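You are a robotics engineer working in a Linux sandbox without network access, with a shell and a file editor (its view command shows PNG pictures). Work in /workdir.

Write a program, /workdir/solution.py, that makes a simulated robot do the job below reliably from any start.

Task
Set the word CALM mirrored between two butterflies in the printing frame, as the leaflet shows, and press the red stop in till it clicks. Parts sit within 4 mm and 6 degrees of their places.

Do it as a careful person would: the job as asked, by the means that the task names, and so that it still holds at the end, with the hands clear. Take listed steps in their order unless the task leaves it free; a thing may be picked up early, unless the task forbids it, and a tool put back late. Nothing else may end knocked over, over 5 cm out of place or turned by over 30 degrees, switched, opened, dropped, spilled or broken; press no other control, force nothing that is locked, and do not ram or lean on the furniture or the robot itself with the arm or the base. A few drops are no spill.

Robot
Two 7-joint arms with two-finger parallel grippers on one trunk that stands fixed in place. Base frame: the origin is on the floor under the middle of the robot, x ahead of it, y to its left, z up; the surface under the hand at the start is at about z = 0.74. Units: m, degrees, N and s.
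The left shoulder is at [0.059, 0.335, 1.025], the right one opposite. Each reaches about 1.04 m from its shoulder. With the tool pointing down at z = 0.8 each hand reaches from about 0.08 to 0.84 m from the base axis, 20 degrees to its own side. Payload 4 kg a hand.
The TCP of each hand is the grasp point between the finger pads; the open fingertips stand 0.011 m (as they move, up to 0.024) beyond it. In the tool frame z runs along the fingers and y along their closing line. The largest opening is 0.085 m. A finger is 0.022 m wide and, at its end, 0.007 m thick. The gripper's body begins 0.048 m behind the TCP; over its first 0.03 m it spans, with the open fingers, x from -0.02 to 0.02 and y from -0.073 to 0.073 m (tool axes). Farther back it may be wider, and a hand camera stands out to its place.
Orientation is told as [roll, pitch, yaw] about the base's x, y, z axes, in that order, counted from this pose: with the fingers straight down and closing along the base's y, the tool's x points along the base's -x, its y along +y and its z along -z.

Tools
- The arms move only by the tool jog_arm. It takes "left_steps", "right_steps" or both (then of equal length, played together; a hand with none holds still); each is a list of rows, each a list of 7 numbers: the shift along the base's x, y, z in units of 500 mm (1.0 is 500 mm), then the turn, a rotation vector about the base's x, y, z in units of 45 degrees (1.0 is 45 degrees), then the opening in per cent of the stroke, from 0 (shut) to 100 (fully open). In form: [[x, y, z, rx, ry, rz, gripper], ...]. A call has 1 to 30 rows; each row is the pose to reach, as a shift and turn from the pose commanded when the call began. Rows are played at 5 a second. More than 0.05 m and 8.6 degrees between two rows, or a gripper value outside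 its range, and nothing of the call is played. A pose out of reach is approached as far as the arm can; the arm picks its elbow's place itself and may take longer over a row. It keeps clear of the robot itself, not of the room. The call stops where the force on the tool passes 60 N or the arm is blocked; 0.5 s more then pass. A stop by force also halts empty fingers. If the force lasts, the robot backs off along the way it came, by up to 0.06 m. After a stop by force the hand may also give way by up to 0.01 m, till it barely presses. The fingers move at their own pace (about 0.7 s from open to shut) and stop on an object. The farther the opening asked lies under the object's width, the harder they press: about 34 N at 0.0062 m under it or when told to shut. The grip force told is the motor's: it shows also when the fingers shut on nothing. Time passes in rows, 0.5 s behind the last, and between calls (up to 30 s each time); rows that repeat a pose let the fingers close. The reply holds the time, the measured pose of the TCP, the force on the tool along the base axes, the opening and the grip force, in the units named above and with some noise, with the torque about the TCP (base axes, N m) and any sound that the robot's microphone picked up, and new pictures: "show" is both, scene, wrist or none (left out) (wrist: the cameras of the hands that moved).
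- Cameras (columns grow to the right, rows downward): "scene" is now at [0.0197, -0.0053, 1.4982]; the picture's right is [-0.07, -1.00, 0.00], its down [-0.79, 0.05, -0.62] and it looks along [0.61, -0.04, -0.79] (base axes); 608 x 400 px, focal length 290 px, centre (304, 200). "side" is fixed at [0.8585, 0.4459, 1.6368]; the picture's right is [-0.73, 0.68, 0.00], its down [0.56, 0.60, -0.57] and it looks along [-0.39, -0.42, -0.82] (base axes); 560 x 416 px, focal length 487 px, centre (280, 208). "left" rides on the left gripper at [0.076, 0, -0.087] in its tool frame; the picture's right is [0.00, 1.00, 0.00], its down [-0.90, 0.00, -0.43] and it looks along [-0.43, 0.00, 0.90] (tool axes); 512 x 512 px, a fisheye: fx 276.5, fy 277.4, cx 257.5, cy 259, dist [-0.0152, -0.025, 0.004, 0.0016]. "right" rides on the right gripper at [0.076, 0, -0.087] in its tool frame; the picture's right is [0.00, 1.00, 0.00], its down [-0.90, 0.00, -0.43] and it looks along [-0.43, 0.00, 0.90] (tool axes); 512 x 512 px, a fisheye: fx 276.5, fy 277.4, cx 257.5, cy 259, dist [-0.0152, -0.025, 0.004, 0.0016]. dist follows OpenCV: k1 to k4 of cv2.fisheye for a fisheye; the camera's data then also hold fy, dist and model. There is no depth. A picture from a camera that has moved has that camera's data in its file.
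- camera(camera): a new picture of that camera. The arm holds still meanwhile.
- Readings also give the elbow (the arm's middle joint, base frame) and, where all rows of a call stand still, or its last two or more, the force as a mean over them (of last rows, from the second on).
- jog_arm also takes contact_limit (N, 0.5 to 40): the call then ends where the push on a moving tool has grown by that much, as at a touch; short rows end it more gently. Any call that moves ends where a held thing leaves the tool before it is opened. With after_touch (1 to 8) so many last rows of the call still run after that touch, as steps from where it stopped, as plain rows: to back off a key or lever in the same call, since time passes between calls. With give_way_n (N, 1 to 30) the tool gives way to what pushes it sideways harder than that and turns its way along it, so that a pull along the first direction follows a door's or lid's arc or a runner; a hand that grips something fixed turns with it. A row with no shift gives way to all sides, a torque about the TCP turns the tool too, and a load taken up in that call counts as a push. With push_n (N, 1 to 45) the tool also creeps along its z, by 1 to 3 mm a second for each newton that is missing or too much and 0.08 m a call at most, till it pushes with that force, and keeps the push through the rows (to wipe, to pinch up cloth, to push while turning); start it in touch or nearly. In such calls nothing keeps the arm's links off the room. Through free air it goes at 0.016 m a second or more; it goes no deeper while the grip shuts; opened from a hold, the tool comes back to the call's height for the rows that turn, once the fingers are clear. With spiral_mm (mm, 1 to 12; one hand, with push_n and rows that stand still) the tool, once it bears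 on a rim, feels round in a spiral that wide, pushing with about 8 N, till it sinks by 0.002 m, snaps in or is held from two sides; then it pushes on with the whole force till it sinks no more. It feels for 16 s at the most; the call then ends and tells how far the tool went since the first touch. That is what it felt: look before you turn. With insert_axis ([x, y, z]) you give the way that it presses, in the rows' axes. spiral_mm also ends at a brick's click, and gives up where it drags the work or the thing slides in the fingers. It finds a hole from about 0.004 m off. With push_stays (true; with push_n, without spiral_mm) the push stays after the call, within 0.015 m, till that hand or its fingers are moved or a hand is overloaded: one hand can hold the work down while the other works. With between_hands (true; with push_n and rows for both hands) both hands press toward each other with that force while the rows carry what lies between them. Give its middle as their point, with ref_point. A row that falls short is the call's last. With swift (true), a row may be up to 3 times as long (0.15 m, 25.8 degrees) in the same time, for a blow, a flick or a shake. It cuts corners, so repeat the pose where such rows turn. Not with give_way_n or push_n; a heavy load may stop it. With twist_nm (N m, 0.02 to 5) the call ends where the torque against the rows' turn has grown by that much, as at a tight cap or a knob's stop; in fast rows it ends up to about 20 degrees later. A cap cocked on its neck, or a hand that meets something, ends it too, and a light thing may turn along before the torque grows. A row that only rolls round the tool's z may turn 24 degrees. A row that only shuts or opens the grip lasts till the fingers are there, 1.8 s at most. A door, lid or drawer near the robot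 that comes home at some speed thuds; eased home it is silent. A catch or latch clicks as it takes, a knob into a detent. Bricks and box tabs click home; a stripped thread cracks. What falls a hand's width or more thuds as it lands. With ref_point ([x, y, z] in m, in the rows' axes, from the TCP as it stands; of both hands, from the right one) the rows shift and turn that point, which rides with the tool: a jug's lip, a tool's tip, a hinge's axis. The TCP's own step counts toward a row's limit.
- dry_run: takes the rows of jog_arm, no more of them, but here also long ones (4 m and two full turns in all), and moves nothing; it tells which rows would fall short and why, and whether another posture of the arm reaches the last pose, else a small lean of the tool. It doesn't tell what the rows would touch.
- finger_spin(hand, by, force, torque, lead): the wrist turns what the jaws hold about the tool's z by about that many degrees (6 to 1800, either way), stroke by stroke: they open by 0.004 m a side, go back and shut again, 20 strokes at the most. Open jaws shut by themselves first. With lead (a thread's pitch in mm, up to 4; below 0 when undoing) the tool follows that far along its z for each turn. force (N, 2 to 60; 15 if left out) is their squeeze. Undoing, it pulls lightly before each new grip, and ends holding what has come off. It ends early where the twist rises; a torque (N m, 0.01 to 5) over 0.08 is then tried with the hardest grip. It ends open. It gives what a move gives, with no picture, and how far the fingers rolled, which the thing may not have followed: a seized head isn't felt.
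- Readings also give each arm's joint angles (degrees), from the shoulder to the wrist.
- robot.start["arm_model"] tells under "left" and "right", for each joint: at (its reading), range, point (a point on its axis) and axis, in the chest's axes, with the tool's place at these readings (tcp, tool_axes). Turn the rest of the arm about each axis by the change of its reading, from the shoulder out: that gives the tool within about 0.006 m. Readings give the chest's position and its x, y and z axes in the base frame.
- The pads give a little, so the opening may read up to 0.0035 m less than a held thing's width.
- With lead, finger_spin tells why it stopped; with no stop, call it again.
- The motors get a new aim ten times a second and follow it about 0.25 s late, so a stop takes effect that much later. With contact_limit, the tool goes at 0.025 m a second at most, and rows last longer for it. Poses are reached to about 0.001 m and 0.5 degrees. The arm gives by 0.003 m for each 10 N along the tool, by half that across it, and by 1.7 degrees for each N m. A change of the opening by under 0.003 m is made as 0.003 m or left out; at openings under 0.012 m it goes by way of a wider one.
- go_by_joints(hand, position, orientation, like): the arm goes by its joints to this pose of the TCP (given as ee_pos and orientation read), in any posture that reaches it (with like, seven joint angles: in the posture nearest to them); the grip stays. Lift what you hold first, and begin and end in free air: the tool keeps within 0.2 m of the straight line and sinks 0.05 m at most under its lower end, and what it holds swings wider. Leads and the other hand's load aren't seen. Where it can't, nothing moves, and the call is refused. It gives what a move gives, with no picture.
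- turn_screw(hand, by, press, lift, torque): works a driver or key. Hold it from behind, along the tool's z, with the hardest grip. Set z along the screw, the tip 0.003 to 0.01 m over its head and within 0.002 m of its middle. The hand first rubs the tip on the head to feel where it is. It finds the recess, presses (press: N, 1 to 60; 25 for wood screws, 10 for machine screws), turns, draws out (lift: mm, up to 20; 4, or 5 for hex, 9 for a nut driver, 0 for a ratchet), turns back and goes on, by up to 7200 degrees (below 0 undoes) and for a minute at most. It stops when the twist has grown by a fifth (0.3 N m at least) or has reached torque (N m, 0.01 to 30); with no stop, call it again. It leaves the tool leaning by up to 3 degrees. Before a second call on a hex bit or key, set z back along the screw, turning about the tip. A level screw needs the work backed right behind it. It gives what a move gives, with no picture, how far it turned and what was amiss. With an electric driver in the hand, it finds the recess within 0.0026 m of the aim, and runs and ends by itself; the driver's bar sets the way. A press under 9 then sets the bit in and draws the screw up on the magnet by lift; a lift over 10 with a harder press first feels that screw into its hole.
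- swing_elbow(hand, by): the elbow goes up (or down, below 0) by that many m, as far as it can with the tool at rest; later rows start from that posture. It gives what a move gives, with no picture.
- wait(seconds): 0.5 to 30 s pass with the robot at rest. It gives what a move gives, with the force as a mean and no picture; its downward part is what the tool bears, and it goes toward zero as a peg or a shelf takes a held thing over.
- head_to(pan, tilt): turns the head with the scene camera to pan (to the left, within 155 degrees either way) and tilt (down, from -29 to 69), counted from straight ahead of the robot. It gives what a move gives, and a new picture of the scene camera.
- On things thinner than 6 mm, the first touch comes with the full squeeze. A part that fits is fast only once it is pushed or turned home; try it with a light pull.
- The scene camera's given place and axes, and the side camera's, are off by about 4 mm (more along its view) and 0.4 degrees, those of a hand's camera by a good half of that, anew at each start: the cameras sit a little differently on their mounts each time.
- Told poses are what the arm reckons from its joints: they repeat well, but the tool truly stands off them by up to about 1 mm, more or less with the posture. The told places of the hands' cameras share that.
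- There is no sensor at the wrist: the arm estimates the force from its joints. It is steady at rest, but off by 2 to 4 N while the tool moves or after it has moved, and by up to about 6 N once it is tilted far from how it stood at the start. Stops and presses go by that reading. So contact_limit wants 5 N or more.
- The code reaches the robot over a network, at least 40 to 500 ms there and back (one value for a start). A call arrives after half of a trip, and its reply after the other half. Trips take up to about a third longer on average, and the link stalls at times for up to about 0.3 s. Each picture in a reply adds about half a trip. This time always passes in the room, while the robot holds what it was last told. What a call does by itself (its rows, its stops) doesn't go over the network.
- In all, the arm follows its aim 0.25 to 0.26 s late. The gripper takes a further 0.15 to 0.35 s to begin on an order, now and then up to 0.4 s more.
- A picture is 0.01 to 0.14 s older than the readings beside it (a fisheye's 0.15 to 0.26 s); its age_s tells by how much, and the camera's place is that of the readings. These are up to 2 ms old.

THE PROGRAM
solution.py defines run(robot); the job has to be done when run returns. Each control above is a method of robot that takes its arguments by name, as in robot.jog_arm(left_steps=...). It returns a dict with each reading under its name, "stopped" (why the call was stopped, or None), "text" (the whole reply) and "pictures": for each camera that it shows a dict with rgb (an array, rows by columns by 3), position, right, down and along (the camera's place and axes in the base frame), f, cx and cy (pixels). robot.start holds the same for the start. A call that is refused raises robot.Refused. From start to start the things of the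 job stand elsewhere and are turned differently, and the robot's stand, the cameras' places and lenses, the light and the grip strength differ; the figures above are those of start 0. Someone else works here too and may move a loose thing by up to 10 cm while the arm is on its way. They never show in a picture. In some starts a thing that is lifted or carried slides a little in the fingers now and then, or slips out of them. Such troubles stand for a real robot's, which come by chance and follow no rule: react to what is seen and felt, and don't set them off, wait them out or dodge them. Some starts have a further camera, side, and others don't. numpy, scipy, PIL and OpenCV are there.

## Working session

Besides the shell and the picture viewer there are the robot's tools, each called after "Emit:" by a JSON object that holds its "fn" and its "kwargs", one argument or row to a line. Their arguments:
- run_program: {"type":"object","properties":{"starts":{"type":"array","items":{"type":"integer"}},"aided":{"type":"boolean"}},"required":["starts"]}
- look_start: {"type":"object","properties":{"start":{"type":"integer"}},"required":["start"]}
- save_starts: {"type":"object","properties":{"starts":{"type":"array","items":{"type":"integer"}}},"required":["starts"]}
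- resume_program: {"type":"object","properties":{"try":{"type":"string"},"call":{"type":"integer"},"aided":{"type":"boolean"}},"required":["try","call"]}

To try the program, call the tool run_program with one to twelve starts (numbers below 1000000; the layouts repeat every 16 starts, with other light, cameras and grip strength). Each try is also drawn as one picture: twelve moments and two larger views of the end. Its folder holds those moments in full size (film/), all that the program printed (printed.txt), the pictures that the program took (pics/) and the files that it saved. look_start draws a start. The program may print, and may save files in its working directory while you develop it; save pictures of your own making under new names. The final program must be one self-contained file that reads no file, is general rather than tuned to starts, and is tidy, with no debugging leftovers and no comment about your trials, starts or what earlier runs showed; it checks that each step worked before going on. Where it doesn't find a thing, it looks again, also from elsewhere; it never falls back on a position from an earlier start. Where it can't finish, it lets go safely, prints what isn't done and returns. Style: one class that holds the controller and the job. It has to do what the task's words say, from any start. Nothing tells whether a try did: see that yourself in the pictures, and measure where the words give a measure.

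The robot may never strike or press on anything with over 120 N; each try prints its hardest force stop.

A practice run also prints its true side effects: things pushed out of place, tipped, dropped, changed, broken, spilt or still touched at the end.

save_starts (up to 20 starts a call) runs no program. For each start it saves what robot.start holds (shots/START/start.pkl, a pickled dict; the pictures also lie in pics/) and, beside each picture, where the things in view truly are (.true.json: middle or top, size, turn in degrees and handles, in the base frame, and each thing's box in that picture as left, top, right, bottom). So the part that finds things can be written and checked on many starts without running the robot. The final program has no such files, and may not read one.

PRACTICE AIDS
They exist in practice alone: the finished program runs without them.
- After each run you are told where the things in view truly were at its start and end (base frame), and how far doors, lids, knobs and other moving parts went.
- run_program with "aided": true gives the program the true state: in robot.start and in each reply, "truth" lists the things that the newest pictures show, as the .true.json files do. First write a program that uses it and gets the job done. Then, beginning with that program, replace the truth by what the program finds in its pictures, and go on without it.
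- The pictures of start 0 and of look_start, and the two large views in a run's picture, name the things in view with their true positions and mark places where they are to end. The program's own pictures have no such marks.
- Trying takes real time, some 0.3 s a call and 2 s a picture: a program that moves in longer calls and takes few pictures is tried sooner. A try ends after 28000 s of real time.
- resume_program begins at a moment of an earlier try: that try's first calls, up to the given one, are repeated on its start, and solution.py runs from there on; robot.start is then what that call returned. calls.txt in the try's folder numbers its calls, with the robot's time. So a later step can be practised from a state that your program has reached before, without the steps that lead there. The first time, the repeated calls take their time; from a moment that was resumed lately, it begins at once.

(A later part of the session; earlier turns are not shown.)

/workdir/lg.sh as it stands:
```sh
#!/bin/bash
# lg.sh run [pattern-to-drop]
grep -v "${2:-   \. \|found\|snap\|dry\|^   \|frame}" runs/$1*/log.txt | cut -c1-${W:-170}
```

```bash
cd /workdir && cat p2_vision.py
```

```text
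# ---------------------------------------------------------------- geometry

def unit(v):
    return v / (np.linalg.norm(v, axis=-1, keepdims=True) + 1e-12)


def turn(vector):
    """The rotation matrix of a rotation vector in degrees."""
    return cv2.Rodrigues(np.radians(np.asarray(vector, float)))[0]


def turn_vector(matrix):
    return np.degrees(cv2.Rodrigues(np.ascontiguousarray(matrix))[0].ravel())


def rigid(axes=np.eye(3), origin=(0, 0, 0)):
    """A pose as a 4 x 4 matrix."""
    pose = np.eye(4)
    pose[:3, :3], pose[:3, 3] = axes, origin
    return pose


def inverse(pose):
    return rigid(pose[:3, :3].T, -pose[:3, :3].T @ pose[:3, 3])


def carry(pose, points):
    return points @ pose[:3, :3].T + pose[:3, 3]


def heading(vector):
    return np.degrees(np.arctan2(vector[1], vector[0]))


def grid(*axes):
    return np.stack(np.meshgrid(*axes, indexing="ij"), -1).reshape(-1, len(axes))


def half_size(kind):
    """Half the size of a part's body, without its raised face."""
    return np.array([WIDTH[kind], DEPTH, TYPE_HEIGHT - (RELIEF if kind in GLYPHS else 0)]) / 2


def box_distance(points, pose, half):
    """How far points lie outside a box; negative inside."""
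    over = np.abs(carry(inverse(pose), points)) - half
    return np.linalg.norm(np.maximum(over, 0), axis=-1) + np.minimum(over.max(-1), 0)


def tip_length(gap):
    """How far the fingertips stand beyond the TCP: they swing on links."""
    return np.sqrt(0.0571 ** 2 - (gap / 2 - 0.005) ** 2) - 0.0327


# ---------------------------------------------------------------- cameras

def make_view(picture, mount=np.eye(4), gap=None):
    """A picture with its camera; gap is the opening of the hand that carries it."""
    left, _, right = np.linalg.svd(np.array([picture["right"], picture["down"], picture["along"]]).T)
    told = rigid(left @ right, picture["position"])
    return Record(image=np.asarray(picture["rgb"], np.float32), pose=told @ mount, gap=gap,
                  tool=told @ inverse(rigid(CAMERA_AXES, CAMERA_AT)), dist=picture.get("dist"),
                  focal=np.array([picture["f"], picture.get("fy", picture["f"])]),
                  centre=np.array([picture["cx"], picture["cy"]]))


def project(view, points):
    local = carry(inverse(view.pose), points)
    if view.dist is None:
        return view.centre + view.focal * local[..., :2] / np.maximum(local[..., 2:], 1e-6)
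    radius = np.hypot(local[..., 0], local[..., 1]) + 1e-12
    angle = np.arctan2(radius, local[..., 2])
    bent = angle * np.polyval([*view.dist[::-1], 1.0], angle ** 2)
    return view.centre + view.focal * local[..., :2] * (bent / radius)[..., None]


def sample(image, pixels, mode=cv2.INTER_LINEAR):
    """The picture's values at a table of pixels."""
    return cv2.remap(image, pixels.astype(np.float32), None, mode, borderMode=cv2.BORDER_REPLICATE)


def in_sight(view, pixels):
    """Which pixels lie in the picture and are not covered by the camera's own hand."""
    if not hasattr(view, "open"):
        view.open = np.zeros(view.image.shape[:2], np.uint8)
        view.open[3:-3, 3:-3] = 1
        if view.gap is not None:
            lens = cv2.circle(np.zeros_like(view.open), tuple(view.centre.astype(int)), 268, 1, -1)
            view.open &= lens
            inner, tip = view.gap / 2 - 0.4 * MM, tip_length(view.gap)
            boxes = [grid((-0.0115, 0.0115), (inner, inner + 0.009), (tip - 0.04, tip + 0.5 * MM)),
                     grid((-0.009, 0.009), (inner + 0.007, inner + 0.017), (tip - 0.04, tip - 0.008)),
                     grid((-0.02, 0.02), (inner + 0.003, 0.085), (-0.06, tip - 0.034))]
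            for corners in boxes + [box * (1, -1, 1) for box in boxes]:
                outline = project(view, carry(view.tool, corners))
                cv2.fillConvexPoly(view.open, cv2.convexHull(outline.round().astype(np.int32)), 0)
            view.open[int(view.centre[1] + 0.5 * view.focal[1]):] = 0
    column = np.clip(pixels[..., 0].round().astype(int), 0, view.open.shape[1] - 1)
    row = np.clip(pixels[..., 1].round().astype(int), 0, view.open.shape[0] - 1)
    return view.open[row, column] > 0


def hidden(view, points, covers):
    """Which points lie in or behind one of these boxes, each a pose and a half size."""
    behind = np.zeros(len(points), bool)
    for cover, half in covers:
        start = carry(inverse(cover), points)
        ray = carry(inverse(cover), view.pose[:3, 3]) - start + 1e-9
        ends = np.sort([(-half - start) / ray, (half - start) / ray], 0)
        behind |= np.maximum(ends[0].max(1), 0) < np.minimum(ends[1].min(1), 1)
    return behind


def flatten(view, xs, ys, z):
    """The picture laid on a level plane, indexed by x and y, and where it is valid."""
    pixels = project(view, grid(xs, ys, [z])).reshape(len(xs), len(ys), 2)
    return sample(view.image, pixels), in_sight(view, pixels)


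# ---------------------------------------------------------------- shapes

def trace(polygon, pitch, hole=False):
    """Points along a polygon given in mm, with their directions and outward normals."""
    corners = np.array(polygon, np.float32)
    if (cv2.contourArea(corners, oriented=True) > 0) == hole:
        corners = corners[::-1]
    corners = np.c_[corners * MM, np.zeros(len(corners))]
    sides = np.roll(corners, -1, 0) - corners
    ends = np.r_[0, np.cumsum(np.linalg.norm(sides, axis=1))]
    at = np.arange(pitch / 2, ends[-1], pitch)
    index = np.searchsorted(ends, at) - 1
    along = unit(sides)[index]
    return corners[index] + along * (at - ends[index])[:, None], along, np.cross(along, Z)


@lru_cache(None)
def part_model(kind, pitch):
    """The edges of a part's body, and the outline and mask of its raised face."""
    rounding, inset = np.multiply((0.4, 0) if kind in GLYPHS else (2.0, 0.27), MM)
    half = half_size(kind) - rounding - inset
    edges = []
    for axis, first, second in itertools.product(range(3), (-1, 1), (-1, 1)):
        along, one, other = np.eye(3)[axis], first * np.eye(3)[axis - 1], second * np.eye(3)[axis - 2]
        count = round(2 * half[axis] / pitch)
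        edges += [((one + other + along * at) * half, along, one, other) for at in np.linspace(-1, 1, count + 2)[1:-1]]
    model = Record(rounding=rounding, edges=np.array(edges).transpose(1, 0, 2), top=half_size(kind)[2])
    if kind in GLYPHS:
        rings = [trace(ring, 0.7 * pitch, hole=i > 0) for i, ring in enumerate(GLYPHS[kind])]
        model.glyph = [np.vstack(arrays) for arrays in zip(*rings)]
        model.mask = cv2.fillPoly(np.zeros((201, 201), np.uint8),
                                  [np.round((np.array(ring) * 5 + 100) * 16).astype(np.int32) for ring in GLYPHS[kind]], 1, shift=4)
    return model


def inked(model, points, slope):
    """Whether a ray from points on the body's top, rising with that slope, meets the raised face."""
    hit = False
    for height in (0, RELIEF / 3, 2 * RELIEF / 3, RELIEF):
        cell = np.clip((points[..., :2] + slope * height) * 5000 + 100.5, 0, 200).astype(int)
        hit = hit | (model.mask[cell[..., 1], cell[..., 0]] > 0)
    return hit


def part_edges(kind, eyes, pitch):
    """The edges of a part as seen from each of several eyes, all in the part's own axes."""
    model = part_model(kind, pitch)
    core, along, one, other = model.edges
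    ray = unit(eyes[:, None] - core)
    facing = np.stack([(ray * one).sum(-1), (ray * other).sum(-1)])
    crease = facing.min(0) > 0
    across = unit(np.cross(along, ray))
    across *= np.sign((across * (one + other)).sum(-1, keepdims=True))
    points = core + model.rounding * np.where(crease[..., None], unit(one + other), across)
    seen = (facing.max(0) > 0) & (~crease | (facing.min(0) > 0.2))
    if kind not in GLYPHS:
        colour = np.where(crease[..., None], ANY, RED_TO_OTHER)
        return Record(points=points, along=np.broadcast_to(along, points.shape), outward=across, colour=colour, seen=seen)
    slope = ray[..., :2] / np.maximum(ray[..., 2:], 0.05)
    seen &= ~((core[:, 2] > model.top - MM) & (ray[..., 2] > 0) & inked(model, points, slope))
    flat, tangent, normal = model.glyph
    ray = unit(eyes[:, None] - flat - Z * model.top)
    slope = ray[..., :2] / np.maximum(ray[..., 2:], 0.05)
    height = np.where((ray * normal).sum(-1, keepdims=True) > 0, 0, RELIEF)
    beside = (flat + normal * MM)[:, :2] - slope * height
    clear = (ray[..., 2] > 0.25) & ~inked(model, beside, slope)
    clear &= (np.abs(beside) < half_size(kind)[:2] + 0.5 * MM).all(-1)
    raised = flat + Z * (model.top + height)
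    joined = np.concatenate([points, raised], 1)
    colour = np.vstack([np.tile(ANY, (len(core), 1)), np.tile(INK_TO_WOOD, (len(flat), 1))])
    return Record(points=joined, along=np.broadcast_to(np.vstack([along, tangent]), joined.shape),
                  outward=np.concatenate([across, np.broadcast_to(normal, raised.shape)], 1),
                  colour=np.broadcast_to(colour, joined.shape), seen=np.concatenate([seen, clear], 1))


def frame_edges(eye):
    """The frame's label and mark, and the edges of its top that stand against the table."""
    rim = trace(grid((-1, 1), (-1, 1))[[0, 2, 3, 1]] * FRAME_HALF / MM, 4 * MM)
    keep = ((np.abs(rim[0][:, :2]) < FRAME_HALF - 8 * MM).any(1)) & ((unit(eye - rim[0]) * rim[2]).sum(1) < -0.03)
    pieces = [(trace(LABEL, 2 * MM), LABEL_TO_FRAME), (trace(MARK, 1.5 * MM), RED_TO_OTHER),
              ([array[keep] for array in rim], FRAME_TO_TABLE)]
    return [np.vstack(arrays) for arrays in zip(*[(*piece, np.tile(colour, (len(piece[0]), 1))) for piece, colour in pieces])]


def finger_edges():
    """The outline of the open fingertips as the hand's camera sees it, in the tool's axes."""
    lines = []
    for first, last, outward in FINGER_OUTLINE:
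        points = np.linspace(first, last, 8) * MM
        for flip in ((1, 1, 1), (1, -1, 1)):
            lines += [(point * flip, unit(points[-1] - points[0]) * flip, np.multiply(outward, flip), DARK_TO_LIGHT) for point in points]
    return list(np.array(lines).transpose(1, 0, 2))


def visible_edges(view, kind, pose, covers=()):
    """A thing's edges that the view shows: points, directions, outward normals and colour changes."""
    eye = carry(inverse(pose), view.pose[:3, 3])
    if kind == "fingers":
        points, along, outward, colour = finger_edges()
    elif kind == "frame":
        points, along, outward, colour = frame_edges(eye)
    else:
        edges = part_edges(kind, eye[None], 2 * MM)
        points, along, outward, colour = (a[edges.seen] for a in (edges.points, edges.along, edges.outward, edges.colour))
    points, along, outward = carry(pose, points), along @ pose[:3, :3].T, outward @ pose[:3, :3].T
    keep = (in_sight(view, project(view, points)) | (kind == "fingers")) & ~hidden(view, points, covers)
    return points[keep], along[keep], outward[keep], colour[keep]


# ---------------------------------------------------------------- fitting

def measure_edges(view, points, along, outward, colour, reach):
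    """Looks across each edge for the colour change: its offset in pixels, its strength, and the offset's slope in space."""
    pixels = project(view, points)
    slope = np.stack([(project(view, points + 1e-4 * axis) - pixels) / 1e-4 for axis in np.eye(3)], -1)
    tangent = unit(np.einsum("nij,nj->ni", slope, along))
    normal = tangent[:, ::-1] * (-1, 1)
    normal *= np.where(np.einsum("ni,nij,nj->n", normal, slope, outward) < 0, -1, 1)[:, None]
    steps = np.arange(-reach - 1.5, reach + 1.51, 0.5)
    line = pixels[:, None] + normal[:, None] * steps[:, None]
    profile = sum(sample(view.image, line + k * tangent[:, None], cv2.INTER_CUBIC) for k in (-1, 0, 1)) / 3
    profile = ndimage.gaussian_filter1d(profile, 1.0, axis=1)
    change = (profile[:, 2:] - profile[:, :-2]) / (profile.mean((1, 2)) + 15)[:, None, None]
    plain = np.sqrt(change.mean(-1) ** 2 + 2 * (change[..., 0] - change[..., 2]) ** 2)
    strength = np.where(colour.any(1)[:, None], np.einsum("nsc,nc->ns", change, colour), plain)
    before, peak, after = strength[:, :-2], strength[:, 1:-1], strength[:, 2:]
    steps = steps[2:-2]
    merit = np.sqrt(np.maximum(peak, 0)) * (peak >= before) * (peak > after) * np.exp(-(steps / (reach + 0.5)) ** 2)
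    rows, best = np.arange(len(points)), merit.argmax(1)
    before, peak, after = before[rows, best], peak[rows, best], after[rows, best]
    offset = steps[best] + 0.25 * np.clip((after - before) / np.maximum(2 * peak - before - after, 1e-6), -1, 1)
    weight = (merit[rows, best] > 0) * peak ** 2 / (peak ** 2 + 0.03 ** 2)
    return offset, weight, np.einsum("ni,nij->nj", normal, slope)


def fit_pose(views, kind, pose, reaches=(5, 4, 3, 2, 1.5, 1.5), leeway=(8, 8, 8, 20, 20, 20), covers=()):
    """Moves a thing onto its edges in the views; leeway tells how far (mm, degrees) it may be off along its axes.

    A seventh unknown takes up how far blur makes the light side of each edge spread.
    """
    start, prior = pose, np.diag(1 / np.square([*leeway, 0.5]))
    for reach in reaches:
        moved = inverse(start) @ pose
        matrix, vector = prior.copy(), -prior @ np.r_[moved[:3, 3] / MM, turn_vector(moved[:3, :3]), 0]
        slopes, offsets, weights = [], [], []
        for view in views:
            edges = visible_edges(view, kind, pose, covers)
            if len(edges[0]):
                offset, weight, slope = measure_edges(view, *edges, reach)
                twist = np.cross(edges[0] - pose[:3, 3], slope)
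                slopes.append(np.hstack([slope @ pose[:3, :3] * MM, np.radians(twist @ pose[:3, :3]), np.sign(edges[3].sum(1, keepdims=True))]))
                offsets.append(offset)
                weights.append(weight * np.where(edges[3].any(1), 1.0, 0.5))
        if not slopes:
            break
        slopes, offsets, weights = np.vstack(slopes), np.concatenate(offsets), np.concatenate(weights)
        step = np.zeros(7)
        for _ in range(4):
            robust = weights / (1 + ((offsets - slopes @ step) / (0.35 * reach)) ** 2)
            step = np.linalg.solve(matrix + slopes.T * robust @ slopes, vector + slopes.T * robust @ offsets)
        pose = pose @ rigid(turn(step[3:6]), step[:3] * MM)
    return pose


def support(views, kind, pose, covers=()):
    """How well (0 to 1) the views bear out a thing's edges, and the share of plain and of coloured edges in that."""
    hits, coloured = [np.zeros(0)], [np.zeros(0, bool)]
    for view in views:
        edges = visible_edges(view, kind, pose, covers)
        if len(edges[0]):
            offset, weight, _ = measure_edges(view, *edges, 2)
            hits.append(weight * np.exp(-(offset / 1.1) ** 2))
            coloured.append(edges[3].any(1))
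    hits, coloured = np.concatenate(hits), np.concatenate(coloured)
    return Record(all=hits.sum() / (len(hits) + 5), plain=hits[~coloured].sum() / ((~coloured).sum() + 3),
                  coloured=hits[coloured].sum() / (coloured.sum() + 3))


def face_match(view, kind, pose):
    """How well (-1 to 1) a block's face shows its glyph, and how squarely (0 to 1) the view sees that face."""
    model, half = part_model(kind, 2 * MM), half_size(kind)
    points = grid(np.arange(-half[0] + MM, half[0] - 0.9 * MM, MM), np.arange(-half[1] + MM, half[1] - 0.9 * MM, MM), [half[2]])
    ray = unit(carry(inverse(pose), view.pose[:3, 3]) - points)
    pixels = project(view, carry(pose, points))
    keep = in_sight(view, pixels)
    if ray[:, 2].mean() < 0.3 or keep.mean() < 0.6:
        return 0.0, 0.0
    wood = ~inked(model, points, ray[:, :2] / ray[:, 2:])[keep]
    colour = np.log(sample(view.image, pixels[None, keep])[0] + 8)
    return correlation(wood * 1.0, colour[:, 0] - 0.65 * colour[:, 2]), ray[:, 2].mean()


def correlation(a, b):
    a, b = a - a.mean(), b - b.mean()
    return a @ b / np.sqrt((a @ a + 1e-6) * (b @ b + 0.03 ** 2 * len(b)))


def is_red(views, point):
    """Whether the thing at a point looks red."""
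    points = point + grid((-3 * MM, 3 * MM), (-3 * MM, 3 * MM), [0])
    colours = [sample(view.image, project(view, points)[None])[0].mean(0) + 8 for view in views if in_sight(view, project(view, point))]
    return bool(colours) and np.mean([colour[0] / colour[1] for colour in colours]) > 1.8


def judge(views, kind, pose, covers=()):
    """A part with a score (0 to 1) for how well it explains the views, and whether its glyph was read."""
    edges = support(views, kind, pose, covers)
    if is_red(views, pose[:3, 3]) == (kind in GLYPHS):
        return Record(kind=kind, pose=pose, score=0.0, read=False)
    if kind not in GLYPHS:
        return Record(kind=kind, pose=pose, score=0.75 * edges.coloured + 0.25 * edges.plain, read=edges.coloured > 0.55)
    matches, squarely = np.array([face_match(view, kind, pose) for view in views]).T
    weight = squarely ** 2
    if not weight.any():
        return Record(kind=kind, pose=pose, score=0.75 * edges.plain, read=False)
    glyph = matches @ weight / weight.sum()
    share = 0.7 * min(1.0, weight.sum() / 0.3)
    score = share * (0.7 * glyph + 0.3 * edges.coloured) + (1 - share) * edges.plain
    return Record(kind=kind, pose=pose, score=score, read=glyph > 0.68 and weight.sum() > 0.2)


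# ---------------------------------------------------------------- searching

@lru_cache(None)
def resting_poses(kind):
    """The ways in which a part can lie: axes, and the height of its middle over the ground."""
    faces = [np.eye(3), turn(90 * X), turn(90 * Y)]
    if kind in GLYPHS:
        faces += [turn(-90 * X), turn(-90 * Y), turn(180 * X)]
    leans = [np.eye(3)] + [turn(18 * turn(a * Z) @ X) for a in range(0, 360, 60)]
    axes, heights = [], []
    for i, face in enumerate(faces):
        for lean in leans if i == 0 or kind not in GLYPHS else leans[:1]:
            for yaw in range(0, 360 if kind in GLYPHS else 180, 10):
                axes.append(lean @ turn(yaw * Z) @ face)
                heights.append(np.abs(face[2]) @ half_size(kind) + (RELIEF if face[2, 2] < -0.5 else 0))
    return np.array(axes), np.array(heights)


def edge_maps(image, valid):
    """Unit gradients of a flattened picture: for plain edges (as doubled angles), for ink and for red."""
    logs = cv2.GaussianBlur(np.log(image + 8), (0, 0), 0.9)
    gx, gy = np.gradient(logs, axis=(0, 1))
    mix = np.array([[0.33, 0.33, 0.33], [1.3, 0, -1.3]], np.float32).T
    ax, ay = gx @ mix, gy @ mix
    energy = (ax ** 2 + ay ** 2).sum(-1) + 0.03 ** 2
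    maps = [(ax ** 2 - ay ** 2).sum(-1) / energy, 2 * (ax * ay).sum(-1) / energy]
    for colour in (INK_TO_WOOD, RED_TO_OTHER):
        size = np.sqrt((gx @ colour) ** 2 + (gy @ colour) ** 2 + 0.05 ** 2)
        maps += [gx @ colour / size, gy @ colour / size]
    return np.array(maps, np.float32) * cv2.erode(valid.astype(np.uint8), np.ones((3, 3)))


def search_parts(views, spot, ground, kinds, span=12, keep=3):
    """Tries every resting pose of these kinds around a spot and gives the best fit of each kind, best first."""
    cell, radius = 1.5 * MM, 24
    centre, size, shifts = np.r_[spot[:2], ground + 0.012], 2 * radius + 1, 2 * span + 1
    steps = np.arange(-radius - span, radius + span + 1) * cell
    views = [view for view in views if in_sight(view, project(view, centre))]
    stacks = []
    for view in views:
        maps = edge_maps(*flatten(view, centre[0] + steps, centre[1] + steps, centre[2]))
        stacks.append(np.lib.stride_tricks.sliding_window_view(maps, (shifts, shifts), (1, 2)).reshape(-1, shifts ** 2))
    found = []
    for kind in kinds if views else ():
        axes, heights = resting_poses(kind)
        origins = np.c_[np.zeros((len(axes), 2)), heights - 0.012]
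        total = weight = 0
        for view, stack in zip(views, stacks):
            eye = view.pose[:3, 3] - centre
            edges = part_edges(kind, np.einsum("hji,hj->hi", axes, eye - origins), 4 * MM)
            points, along, outward = (a @ axes.transpose(0, 2, 1) for a in (edges.points, edges.along, edges.outward))
            ray = points + origins[:, None] - eye
            index = np.clip(np.round((eye - ray * eye[2] / ray[..., 2:])[..., :2] / cell) + radius, 0, size - 1).astype(int)
            normal = np.cross(along, ray)
            normal = unit(normal[..., :2] * np.sign((normal * outward).sum(-1, keepdims=True)))[edges.seen]
            coloured = edges.colour.any(-1)[edges.seen]
            doubled = np.c_[normal[:, 0] ** 2 - normal[:, 1] ** 2, 2 * normal[:, 0] * normal[:, 1]]
            layer = np.where(coloured, 2 if kind in GLYPHS else 4, 0)[:, None] + (0, 1)
            columns = layer * size ** 2 + (index[edges.seen] @ (size, 1))[:, None]
            template = sparse.csr_matrix((np.where(coloured[:, None], normal, doubled).astype(np.float32).ravel(), columns.ravel(),
                                          np.r_[0, 2 * np.cumsum(edges.seen.sum(1))]), (len(axes), len(stack)))
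            total = total + ndimage.maximum_filter((template @ stack).reshape(-1, shifts, shifts), (1, 2, 2))
            weight = weight + edges.seen.sum(1)
        total = total.reshape(len(axes), -1) / (weight[:, None] + 25 * len(views))
        merit, fits = total.max(1), []
        for _ in range(keep):
            best = merit.argmax()
            shift = (np.array(divmod(total[best].argmax(), shifts)) - span - 0.5) * cell
            pose = fit_pose(views, kind, rigid(axes[best], centre + origins[best] + np.r_[shift, 0]))
            fits.append(judge(views, kind, pose))
            merit[np.einsum("hij,ij->h", axes, axes[best]) > 2.85] = -1
        found.append(max(fits, key=lambda fit: fit.score))
    return sorted(found, key=lambda fit: -fit.score)


def scan_pattern(view, channel, points, values, yaws, xs, ys):
    """Finds a pattern of light and dark points on a grid of level places and turns: its pose and correlation."""
    cell = xs[1] - xs[0]
    pad = int(np.linalg.norm(points[:, :2], axis=1).max() / cell) + 2
    layers = {}
    for z in np.unique(points[:, 2]):
        image, valid = flatten(view, xs[0] + np.arange(-pad, len(xs) + pad) * cell, ys[0] + np.arange(-pad, len(ys) + pad) * cell, z)
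        shade = cv2.GaussianBlur(np.log(image[..., channel] + 25), (0, 0), 0.6)
        layers[z] = np.where(valid, shade, shade[valid].mean() if valid.any() else 0)
    values, best = unit(values - values.mean()).astype(np.float32), (-1.0, None)
    for yaw in yaws:
        product, total, squares = np.zeros((3, len(xs), len(ys)), np.float32)
        for (i, j, _), z, value in zip(np.round(points @ turn(yaw * Z).T / cell).astype(int) + pad, points[:, 2], values):
            window = layers[z][i:i + len(xs), j:j + len(ys)]
            product += value * window
            total += window
            squares += window * window
        score = product / np.sqrt(np.maximum(squares - total ** 2 / len(values), 0) + 0.1 ** 2 * len(values))
        i, j = np.unravel_index(score.argmax(), score.shape)
        best = max(best, (float(score[i, j]), rigid(turn(yaw * Z), (xs[i], ys[j], 0))), key=lambda pair: pair[0])
    return best[1], best[0]


def scan_frame(view, table, xs, ys):
    """The frame's rough pose in one view: a dark body with a light label and mark, on a light table."""
    body = np.vstack([grid(np.linspace(-100, 100, 15), (22, 33)), grid((-100, -80, -60, 58, 70, 102), (-33, -22)),
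                      grid((-102, 102), (-10, 0, 10))])
    light = np.vstack([grid(np.linspace(-41, 41, 12), [-28]), [(86, -28)] * 3])
    around = np.vstack([grid(np.linspace(-100, 100, 12), (-55, 55)), grid((-124, 124), (-30, -10, 10, 30))])
    points = np.vstack([body, light, around]) * MM
    values = np.r_[[0.0] * len(body), [1.0] * len(light), [0.8] * len(around)]
    pose, score = scan_pattern(view, 0, np.c_[points, np.full(len(points), table + FRAME_HEIGHT)], values, range(0, 360, 4), xs, ys)
    return rigid(origin=Z * (table + FRAME_HEIGHT)) @ pose, score


def scan_leaflet(view, table, xs, ys):
    """The leaflet's rough pose in one view: white margins round its dark pictures, over the table."""
    dark = np.vstack([grid(np.linspace(20, 180, 8), (20, 66)), [(-165, 45), (-165, 66), (-130, 72), (-40, 22), (-70, 20), (-45, 56)],
                      grid((-180, -160, -140, -120), [208])])
    white = np.vstack([grid(np.linspace(-200, 200, 14), [4]), grid((-200, -188, -14, -4), (20, 45, 66)),
                       grid((-180, -160, -140, -120), (180, 245)), grid((120, 160, 195), [280])])
    below = grid(np.linspace(-200, 200, 14), [-12])
    flat = np.vstack([dark, white, below]) * MM
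    rise = np.maximum(flat[:, 1], 0) / np.hypot(1, LEAFLET_LEAN)
    points = np.c_[flat[:, 0], rise * LEAFLET_LEAN + np.minimum(flat[:, 1], 0), table + rise]
    values = np.r_[[0.0] * len(dark), [1.0] * len(white), [0.6] * len(below)]
    pose, score = scan_pattern(view, 2, points, values, range(-136, -43, 2), xs, ys)
    return rigid(origin=Z * table) @ pose, score


def fit_mount(views):
    """How a hand's camera sits off its told place, from the open fingertips in its views, and their support."""
    told = rigid(CAMERA_AXES, CAMERA_AT)
    views = [Record(**{**vars(view), "pose": told}) for view in views]
    starts = [rigid(origin=shift * MM) for shift in np.vstack([np.zeros(3), 3 * CAMERA_AXES.T, -3 * CAMERA_AXES.T])]
    fits = [fit_pose(views, "fingers", start, (12, 8, 5, 3, 2, 1.5), (6, 6, 6, 0.05, 0.05, 0.2)) for start in starts]
    scores = [support(views, "fingers", fit).all for fit in fits]
    return inverse(fits[np.argmax(scores)] @ told) @ told, max(scores)


def find_spots(views, table, xs, ys, covers, least):
    """Places where something small stands out from all that lies around it, the plainest first."""
    cell = xs[1] - xs[0]
    ring = np.round(np.array(arc(0, 0, 0.032, 0.032, 0, 337.5, 16)) / cell).astype(int)
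    mix = np.array([[0.33, 0.33, 0.33], [1.4, 0, -1.4], [1.4, -1.4, 0]], np.float32).T
    total, weight = np.zeros((2, len(xs), len(ys)))
    for view in views:
        image, valid = flatten(view, xs, ys, table + 0.014)
        colour = cv2.GaussianBlur(np.log(image + 10), (0, 0), 0.7) @ mix
        contrast = np.sort([np.linalg.norm(colour - np.roll(colour, shift, (0, 1)), axis=-1) for shift in ring], 0)[2]
        points = grid(xs, ys, [table + 0.014])
        valid &= ~hidden(view, points, covers).reshape(valid.shape)
        share = ndimage.binary_erosion(valid, iterations=2) * unit(view.pose[:3, 3] - points)[:, 2].reshape(valid.shape) ** 4
        total += share * np.minimum(contrast, 0.35)
        weight += share
    merit = ndimage.gaussian_filter(total / (weight + 0.03), 0.0065 / cell)
    peaks = np.argwhere((merit == ndimage.maximum_filter(merit, int(0.032 / cell))) & (merit > least))
    return [np.array([xs[i], ys[j], table + 0.014]) for i, j in sorted(peaks, key=lambda peak: -merit[tuple(peak)])]
```

```bash
cd /workdir && ls runs | tail -20; ls runs/011_start0 runs/011_start0/film | head -40; ls v | head -50; ./lg.sh 011_start0 "found\|snap\|dry" | tail -60
```

```text
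002_start14
003_start14
004_start0
004_start11
004_start14
004_start2
005_start14
006_start13
007_start3
008_start3
009_start3
009_start9
010_start0
010_start3
011_start0
011_start3
runs/011_start0:
calls.txt
film
film.png
log.txt
pics
printed.txt
solution.py
views.pkl

runs/011_start0/film:
00_0s.png
01_22s.png
02_60s.png
03_86s.png
04_111s.png
05_142s.png
06_180s.png
07_234s.png
08_298s.png
09_372s.png
10_467s.png
11_561s.png
a.png
b.png
c.png
m0.png
m1.png
[234 467s] put down True [ 1.15 -0.63  4.27]
[235 468s]    . r 2  [450.9  37.2 765.3] [ -0.4  57.6 -60.4] F [-1.3  0.1  1.3] gap 41.6 q [ 84 -12  48 116]  
[236 470s]    . r 4  [458.6  22.4 791.4] [ -0.4  57.6 -60.5] F [-1.5 -0.5 -2.8] gap 42.0 q [ 84 -12  51 114]  
[236 470s] ===== stop 1 469.900
[237 474s]    . r 17  [440.5  54.2 836. ] [-0.1  0.1 25.2] F [ 0.5  0.6 -0.4] gap 85.3 q [ 82  33  60 135]  
[239 479s]    . r 16  [440.5  54.1 835.7] [ -0.1   0.1 -64.9] F [-0.2  0.6 -0.7] gap 85.3 q [83 13 55 60]  
[241 479s] plan right True 0.000 0.048 grip [-0. -1. -0.] [ 0.  0. -1.] [ 5.    0.   23.52] [ 0.53 -0.06  0.76]
[242 482s]    . r 6  [480.7  85.3 833.9] [  0.    0.1 -59.7] F [-2.3  0.3 -1.3] gap 48.3 q [70 15 61 66]  
[244 484s]    . r 6  [438.   59.8 819.1] [  0.    0.1 -59.7] F [ 0.1  1.4 -0.4] gap 48.3 q [83 15 53 63]  
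[245 484s] last look stop 0.71* [440.62  55.62 751.47] yaw 120.2 tilt 0 [-0.28  0.17  0.91]
[246 487s]    . r 7 {'contact_limit': 7} [437.5  60.  786.8] [  0.    0.1 -59.7] F [-1.2  0.9  0.7] gap 48.3 q [84 16 49 62]  
[247 489s]    . r 4 {'contact_limit': 7} [438.   59.9 774.6] [ -0.1   0.1 -59.7] F [-0.6  1.6  0.5] gap 48.3 q [85 17 47 62]  
[248 491s]    . r 2  [437.9  59.9 775. ] [  0.    0.1 -59.7] F [-0.5  1.6  0.6] gap 30.0 q [85 17 47 62]  
[248 491s] gripped [-0.11  0.    0.  ] 30.000
[249 493s]    . r 6  [438.2  60.2 815.1] [  0.    0.1 -59.7] F [-0.9  0.1 -3.3] gap 30.0 q [83 14 52 64]  
[250 496s]    . r 11  [ 644.4 -113.   855.6] [  0.    0.1 -25.2] F [-0.2  1.6 -1. ] gap 30.0 q [ 59  22  70 122]  
[251 496s] frame [607.59 -94.47 760.3 ] 154.874 0.890
[252 499s]    . r 8  [526.  -56.2 816.3] [  0.1   0.1 -25.2] F [-1.1  0.4 -0.4] gap 30.0 q [ 84  23  54 107]  
[253 499s] held 0.566 [ 0.61 -0.03  0.47] [-0.    0.06  0.  ]
[253 499s] held 0.830 [ 0.31 -0.06  1.62] [ 0.    2.63 -0.01]
[253 499s] frame [607.68 -94.47 760.5 ] 154.850 0.882
[254 501s]    . r 1  [524.1 -55.6 814.1] [  0.2  -2.7 -25.2] F [-0.1  1.  -0.1] gap 30.0 q [ 86  25  51 104]  
[255 503s]    . r 5 {'contact_limit': 7} [525.8 -55.8 800.5] [  0.2  -2.6 -25.2] F [-0.3  0.8 -0.7] gap 30.0 q [ 86  26  50 104]  
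[255 503s] above [ 0.61 -0.23 12.61] lowest 0
[256 504s]    . r 3 {'contact_limit': 7} [525.7 -55.6 798.8] [  0.2  -2.6 -25.2] F [-0.4  1.6  1. ] gap 30.0 q [ 86  26  49 104]  
[256 504s] entry [ 0.79 -0.37 10.91]
[257 507s]    . r 10 {'contact_limit': 8} [525.8 -55.9 789.3] [  0.2  -2.6 -25.2] F [-0.4  1.5 -0.9] gap 30.0 q [ 87  26  48 103]  
[257 507s] lowered False [ 0.57 -0.14  1.41]
[258 508s]    . r 4 {'contact_limit': 5} [526.  -55.7 787.1] [  0.1  -2.6 -25.2] F [-1.4  1.2  2.6] gap 30.0 q [ 87  26  48 103]  
[258 508s] seated False [ 0.48 -0.36 -0.79]
[259 510s]    . r 2  [525.9 -55.8 785. ] [  0.1  -2.6 -25.2] F [-0.2  0.7 -0.2] gap 42.0 q [ 87  26  48 103]  
[260 512s]    . r 5  [524.7 -55.6 820.4] [  0.2  -2.6 -25.2] F [ 0.1 -0.3 -2.3] gap 42.0 q [ 86  25  52 104]  
[261 514s]    . r 5  [525.  -56.  840.3] [  0.   -2.6 -25.1] F [-1.   1.2 -2.6] gap 85.3 q [ 84  24  55 105]  
[262 514s] frame [607.79 -94.08 760.08] 154.887 0.932
[262 514s] check stop 0.86* [531.15 -57.75 763.72] yaw 155.1 tilt 7 [ 0.82 -0.37  1.15] [-0.18  7.05  0.2 ]
[263 520s]    . r 20  [527.3 -56.8 826.8] [   0.2    0.3 -174. ] F [ 0.1 -0.3 -0.8] gap 0.0 q [ 84 -11  53 -16]  
[264 523s]    . r 7  [528.5 -57.3 822.9] [  0.2   0.  154.9] F [ 1.   0.4 -0.8] gap 0.0 q [ 84 -18  54 -41]  
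[265 524s]    . r 4 {'contact_limit': 7} [528.3 -57.  808.3] [  0.2   0.  154.9] F [-0.4  1.1 -0.1] gap 0.0 q [ 84 -18  52 -41]  
[266 528s]    . r 16 {'contact_limit': 5} [529.6 -56.6 796.7] [  0.2   0.  154.9] F [0.1 1.3 1.7] gap 0.0 q [ 85 -19  51 -41] stopped in row 15 (right hand): the force on
[267 530s]    . r 8 {'push_n': 8} [529.5 -56.5 796.7] [  0.1   0.  154.9] F [-2.4 -0.4  8.4] gap 0.0 q [ 85 -19  51 -41]  
[267 530s] press 8 [ 0.48  0.66 -1.56] False
[268 533s]    . r 8 {'push_n': 12} [529.5 -56.5 796.6] [  0.1   0.1 154.9] F [-3.6 -0.8 12. ] gap 0.0 q [ 85 -19  51 -41]  
[268 533s] press 12 [ 0.48  0.66 -1.66] False
[269 535s]    . r 8 {'push_n': 16} [529.5 -56.5 796.6] [  0.1   0.1 154.9] F [-4.6 -1.3 15.4] gap 0.0 q [ 85 -19  51 -41]  
[269 535s] press 16 [ 0.48  0.66 -1.66] False
[270 538s]    . r 8 {'push_n': 20} [529.6 -56.5 796.6] [  0.    0.1 154.9] F [-6.5 -2.5 20.6] gap 0.0 q [ 85 -19  51 -41]  
[270 538s] press 20 [ 0.58  0.66 -1.66] False
[271 540s]    . r 8 {'push_n': 25} [529.6 -56.5 796.6] [  0.    0.1 154.9] F [-8.  -3.4 25.8] gap 0.0 q [ 85 -19  51 -41]  
[271 540s] press 25 [ 0.58  0.66 -1.66] False
[272 543s]    . r 8 {'push_n': 30} [529.7 -56.5 796.5] [  0.    0.1 154.9] F [-9.2 -4.  29.3] gap 0.0 q [ 85 -19  51 -41]  
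[272 543s] press 30 [ 0.68  0.66 -1.76] False
[273 545s]    . r 8 {'push_n': 35} [529.8 -56.5 796.5] [  0.    0.2 154.8] F [-11.   -5.   34.6] gap 0.0 q [ 85 -19  51 -41]  
[273 545s] press 35 [ 0.78  0.66 -1.76] False
[274 548s]    . r 8 {'push_n': 40} [529.9 -56.5 796.5] [ -0.1   0.2 154.8] F [-12.4  -5.9  40. ] gap 0.0 q [ 85 -19  50 -41]  
[274 548s] press 40 [ 0.88  0.66 -1.76] False
[275 550s]    . r 8 {'push_n': 45} [530.  -56.5 796.5] [ -0.1   0.2 154.8] F [-14.3  -6.8  45. ] gap 0.0 q [ 85 -19  50 -41]  
[275 550s] press 45 [ 0.98  0.66 -1.76] False
[276 553s]    . r 9  [528.9 -57.1 811.2] [  0.1   0.  154.9] F [-0.9  0.4 -1.6] gap 0.0 q [ 84 -18  52 -41]  
[277 558s]    . r 20  [ 420.3 -278.3  952.7] [  0.   -0.3 -55.1] F [ 0.1  0.4 -1.1] gap 85.3 q [109   5  57 111]  
[278 561s]    . r 10  [ 379.9 -359.6  999.5] [-0.2  0.2 -0.2] F [-0.4  2.1 -1.2] gap 85.3 q [109  10  66 174]  
```

View /workdir/start0/pics/000_scene.png

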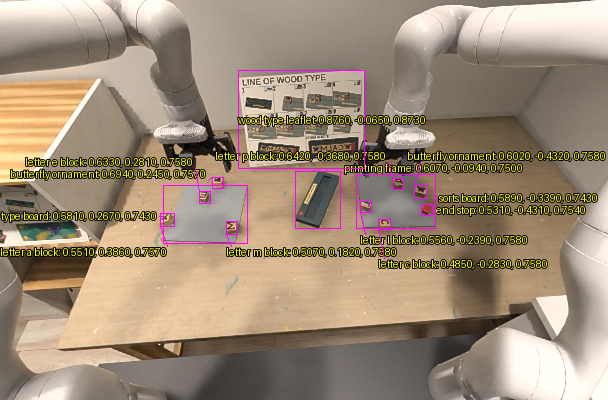

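```bash
cd /workdir && sed -n 250,262p runs/011_start0/calls.txt | cut -c1-200; cat > solution.py <<'EOF'
import numpy as np
def run(robot):
    r = robot.start
    print([k for k in r.keys()])
    print(r["text"])
    g = 0
    for k in range(16):
        r = robot.jog_arm(right_steps=[[0,0,-0.002,0,0,0,g]]*3)
        extra = [l for l in r["text"].split("\n") if not l.startswith(("left", "right", "time", "chest", "head"))]
        print(k, np.round(np.array(r["right_ee_pos"])*1000,1), r["right_ft_force"], r["right_finger_gap"], extra, r["stopped"], {k:v for k,v in r.items() if not k.startswith(("left","right","text","time","chest","head","stopped"))})
    for k in range(8):
        r = robot.jog_arm(right_steps=[[0,0,-0.002,0,0,0,g]]*3)
        extra = [l for l in r["text"].split("\n") if not l.startswith(("left", "right", "time", "chest", "head"))]
        print(k, np.round(np.array(r["right_ee_pos"])*1000,1), r["right_ft_force"], r["right_finger_gap"], extra, r["stopped"])
    print(r["text"])
EOF
```

```text
250 495.9 s jog_arm
251 496.3 s camera
252 499.1 s jog_arm
253 499.4 s camera
254 500.7 s jog_arm
255 502.6 s jog_arm
256 504.0 s jog_arm
257 506.8 s jog_arm
258 508.5 s jog_arm
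259 510.1 s jog_arm
260 512.0 s jog_arm
261 513.9 s jog_arm
262 514.2 s camera
```

Emit:
{"fn": "resume_program", "kwargs": {
  "try": "011_start0",
  "call": 256
}}

```text
start 0: the program ran to its end; ended at 538 s after 24 calls; force stops 0; side effects: type stop is still touched; picture: runs/012_start0/film.png
truly, at the start (base frame, m): printing frame middle [0.607, -0.094, 0.75], turned 155.0 degrees; butterfly ornament middle [0.694, 0.245, 0.757], turned -172.0 degrees; letter m block middle [0.507, 0.182, 0.758], turned 4.0 degrees; letter l block middle [0.556, -0.239, 0.758], turned -32.0 degrees; letter a block middle [0.551, 0.386, 0.757], turned 3.0 degrees; letter c block middle [0.485, -0.283, 0.758], turned -1.0 degrees; butterfly ornament middle [0.602, -0.432, 0.758], turned -114.0 degrees; end stop middle [0.531, -0.431, 0.754], turned 57.0 degrees; sorts board middle [0.589, -0.339, 0.743], turned -93.0 degrees; type board middle [0.581, 0.267, 0.743], turned -96.0 degrees; letter e block middle [0.633, 0.281, 0.758], turned -101.0 degrees; letter p block middle [0.642, -0.368, 0.758], turned -89.0 degrees; wood type leaflet middle [0.876, -0.065, 0.873], turned -87.0 degrees
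truly, at the end (base frame, m): printing frame middle [0.608, -0.094, 0.75], turned 155.0 degrees; butterfly ornament middle [0.677, -0.127, 0.762], turned 155.0 degrees; letter m block middle [0.648, -0.113, 0.762], turned 155.0 degrees; letter l block middle [0.625, -0.102, 0.762], turned 155.0 degrees; letter a block middle [0.604, -0.092, 0.762], turned 155.0 degrees; letter c block middle [0.581, -0.081, 0.762], turned 155.0 degrees; butterfly ornament middle [0.555, -0.069, 0.762], turned 155.0 degrees; end stop middle [0.532, -0.058, 0.761], turned -25.0 degrees; sorts board middle [0.589, -0.339, 0.743], turned -93.0 degrees; type board middle [0.581, 0.267, 0.743], turned -96.0 degrees; letter p block middle [0.642, -0.368, 0.758], turned -89.0 degrees; wood type leaflet middle [0.876, -0.065, 0.873], turned -87.0 degrees; letter e block middle [0.633, 0.281, 0.758], turned -101.0 degrees
0, 0.0, 0.0], [0.0, 1.0, 0.0], [0.0, 0.0, 1.0]]
head pan, tilt: [-4.0, 52.0]
0 [525.7 -55.7 797.5] [-0.6, 1.6, 0.5] 0.03 [] None {'pictures': {}}
1 [525.7 -55.8 796.8] [-0.1, -0.6, -0.7] 0.03 [] None {'pictures': {}}
2 [525.7 -55.8 795.8] [0.0, 0.7, 0.2] 0.03 [] None {'pictures': {}}
3 [525.8 -55.8 794.7] [-1.5, -0.3, 0.1] 0.03 [] None {'pictures': {}}
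4 [525.8 -55.7 793.6] [-1.4, 0.5, -0.5] 0.03 [] None {'pictures': {}}
5 [525.8 -55.8 792.4] [-1.2, 0.3, -0.4] 0.03 [] None {'pictures': {}}
6 [525.6 -55.6 791.7] [-0.9, 1.1, -0.4] 0.03 [] None {'pictures': {}}
7 [525.6 -55.8 790.5] [-0.4, 0.3, 0.2] 0.03 [] None {'pictures': {}}
8 [525.8 -55.9 789.6] [-0.1, 0.0, 0.1] 0.03 [] None {'pictures': {}}
9 [525.8 -55.8 788.5] [-0.4, 0.6, 0.3] 0.03 [] None {'pictures': {}}
10 [525.8 -55.8 787.6] [-0.5, 0.7, -0.1] 0.03 [] None {'pictures': {}}
11 [525.7 -56.2 787.4] [-0.8, 1.8, 0.9] 0.03 [] None {'pictures': {}}
12 [525.8 -56.2 787.4] [-1.0, 1.3, 2.1] 0.03 [] None {'pictures': {}}
13 [525.8 -56.2 787.3] [-1.6, 1.0, 4.0] 0.03 [] None {'pictures': {}}
14 [525.8 -56.2 787.3] [-2.0, 0.8, 5.7] 0.03 [] None {'pictures': {}}
15 [525.9 -56.1 787.3] [-2.4, 0.5, 7.5] 0.03 [] None {'pictures': {}}
0 [525.9 -56.1 787.3] [-2.9, 0.0, 9.3] 0.03 [] None
1 [526.  -56.  787.3] [-3.5, -0.2, 11.1] 0.03 [] None
2 [526.  -56.  787.3] [-4.0, -0.7, 12.6] 0.03 [] None
3 [526.1 -56.  787.3] [-4.5, -1.1, 14.4] 0.03 [] None
4 [526.1 -55.9 787.2] [-3.6, -1.2, 15.6] 0.03 [] None
5 [526.6 -56.2 786.5] [-4.0, -1.5, 17.1] 0.03 [] None
6 [526.7 -56.1 786.4] [-4.6, -1.8, 19.1] 0.03 [] None
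7 [526.7 -56.  786.4] [-5.4, -2.0, 20.9] 0.03 [] None
time: 538.3
left_ee_pos: [0.38, 0.3594, 0.9997]
left_orientation: [-0.1, 0.2, 0.4]
left_ft_force: [1.4, 3.1, 1.0]
left_mean force: [1.44, 3.13, 1.18]
left_ft_torque: [-0.52, 0.22, 0.12]
left_finger_gap: 0.0853
left_grip_force: 0.0
left_joint angles: [-67.2, 22.4, -81.2, 108.5, 23.5, 69.7, 157.7]
left_elbow: [0.1099, 0.476, 1.4161]
right_ee_pos: [0.5267, -0.056, 0.7864]
right_orientation: [0.2, -2.9, -25.3]
right_ft_force: [-5.4, -2.0, 20.9]
right_mean force: [-5.33, -2.16, 20.89]
right_ft_torque: [-0.57, 0.09, 0.06]
right_finger_gap: 0.03
right_grip_force: 33.5
right_joint angles: [18.6, 49.2, -22.6, 86.8, 26.5, 47.7, 102.9]
right_elbow: [0.362, -0.235, 1.3021]
right joints allow a turn about the tool's z of: [340.0, -90.0]
chest position: [-0.0003, -0.0001, 1.0248]
chest axes: [[1.0, 0.0, 0.0005], [0.0, 1.0, 0.0], [-0.0005, 0.0, 1.0]]
head pan, tilt: [-4.0, 52.0]
```

```bash
cd /workdir && head -c 2500 runs/012_start0/printed.txt; ls runs/002_start14/pics runs/003_start14/pics | head -80; ls pics | head
```

```text
['stopped', 'text', 'time', 'left_ee_pos', 'left_orientation', 'left_ft_force', 'left_ft_torque', 'left_finger_gap', 'left_grip_force', 'left_joint angles', 'left_elbow', 'right_ee_pos', 'right_orientation', 'right_ft_force', 'right_ft_torque', 'right_finger_gap', 'right_grip_force', 'right_joint angles', 'right_elbow', "right joints allow a turn about the tool's z of", 'chest position', 'chest axes', 'head pan, tilt', 'pictures', 'arm_model']
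time: 504.0
left_ee_pos: [0.3805, 0.3594, 0.9995]
left_orientation: [-0.1, 0.2, 0.3]
left_ft_force: [1.5, 3.2, 1.2]
left_ft_torque: [-0.51, 0.22, 0.09]
left_finger_gap: 0.0853
left_grip_force: 0.1
left_joint angles: [-67.2, 22.4, -81.2, 108.5, 23.5, 69.7, 157.7]
left_elbow: [0.1099, 0.476, 1.4161]
right_ee_pos: [0.5258, -0.0556, 0.7989]
right_orientation: [0.2, -2.6, -25.2]
right_ft_force: [-0.4, 1.6, 1.0]
right_ft_torque: [-0.43, 0.04, 0.04]
right_finger_gap: 0.03
right_grip_force: 33.8
right_joint angles: [18.2, 48.1, -23.2, 86.3, 25.7, 49.3, 103.7]
right_elbow: [0.3582, -0.238, 1.3071]
right joints allow a turn about the tool's z of: [340.0, -90.0]
chest position: [0.0001, -0.0001, 1.0248]
chest axes: [[1.0, 0.0, 0.0], [0.0, 1.0, 0.0], [0.0, 0.0, 1.0]]
head pan, tilt: [-4.0, 52.0]
0 [525.7 -55.7 797.5] [-0.6, 1.6, 0.5] 0.03 [] None {'pictures': {}}
1 [525.7 -55.8 796.8] [-0.1, -0.6, -0.7] 0.03 [] None {'pictures': {}}
2 [525.7 -55.8 795.8] [0.0, 0.7, 0.2] 0.03 [] None {'pictures': {}}
3 [525.8 -55.8 794.7] [-1.5, -0.3, 0.1] 0.03 [] None {'pictures': {}}
4 [525.8 -55.7 793.6] [-1.4, 0.5, -0.5] 0.03 [] None {'pictures': {}}
5 [525.8 -55.8 792.4] [-1.2, 0.3, -0.4] 0.03 [] None {'pictures': {}}
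6 [525.6 -55.6 791.7] [-0.9, 1.1, -0.4] 0.03 [] None {'pictures': {}}
7 [525.6 -55.8 790.5] [-0.4, 0.3, 0.2] 0.03 [] None {'pictures': {}}
8 [525.8 -55.9 789.6] [-0.1, 0.0, 0.1] 0.03 [] None {'pictures': {}}
9 [525.8 -55.8 788.5] [-0.4, 0.6, 0.3] 0.03 [] None {'pictures': {}}
10 [525.8 -55.8 787.6] [-0.5, 0.7, -0.1] 0.03 [] None {'pictures': {}}
11 [525.7 -56.2 787.4] [-0.8, 1.8, 0.9] 0.03 [] None {'pictures': {}}
12 [525.8 -56.2 787.4] [-1.0, 1.3, 2.1] 0.03 [] None {'pictures': {}}
13 [525.8 -56.2 787.3] [-1.6, 1.0, 4.0] 0.03 [] None {'pictures': {}}
14 [525.8 -56.2 787.3] [-2.0, 0.8, 5.7] 0.03 [] None {'pictures': {}}
15 [525.9 -56.1 787.3] [-2.4, 0.5, 7.5] 0.03 [] None {'pictures': {}}
0 [525.9 -56.1 787.3] [-2.9, 0.0, 9.3] 0.03 [] None
1 [526.  -56.  787.3] [-3.5, -0.2, 11.1] 0.03 [] None
2 [526.  -56.  787.3] [-4.0, -0.7, runs/002_start14/pics:
000_left.json
000_left.png
000_right.json
000_right.png
000_scene.json
000_scene.png
000_side.json
000_side.png

runs/003_start14/pics:
000_left.json
000_left.png
000_right.json
000_right.png
000_scene.json
000_scene.png
000_side.json
000_side.png
002_right.json
002_right.png
004_right.json
004_right.png
007_right.json
007_right.png
009_right.json
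009_right.png
011_right.json
011_right.png
014_right.json
014_right.png
016_right.json
016_right.png
020_right.json
020_right.png
022_right.json
022_right.png
024_right.json
024_right.png
027_right.json
027_right.png
029_right.json
029_right.png
032_right.json
032_right.png
034_right.json
034_right.png
037_right.json
037_right.png
039_right.json
039_right.png
041_right.json
041_right.png
044_right.json
044_right.png
046_right.json
046_right.png
049_right.json
049_right.png
```

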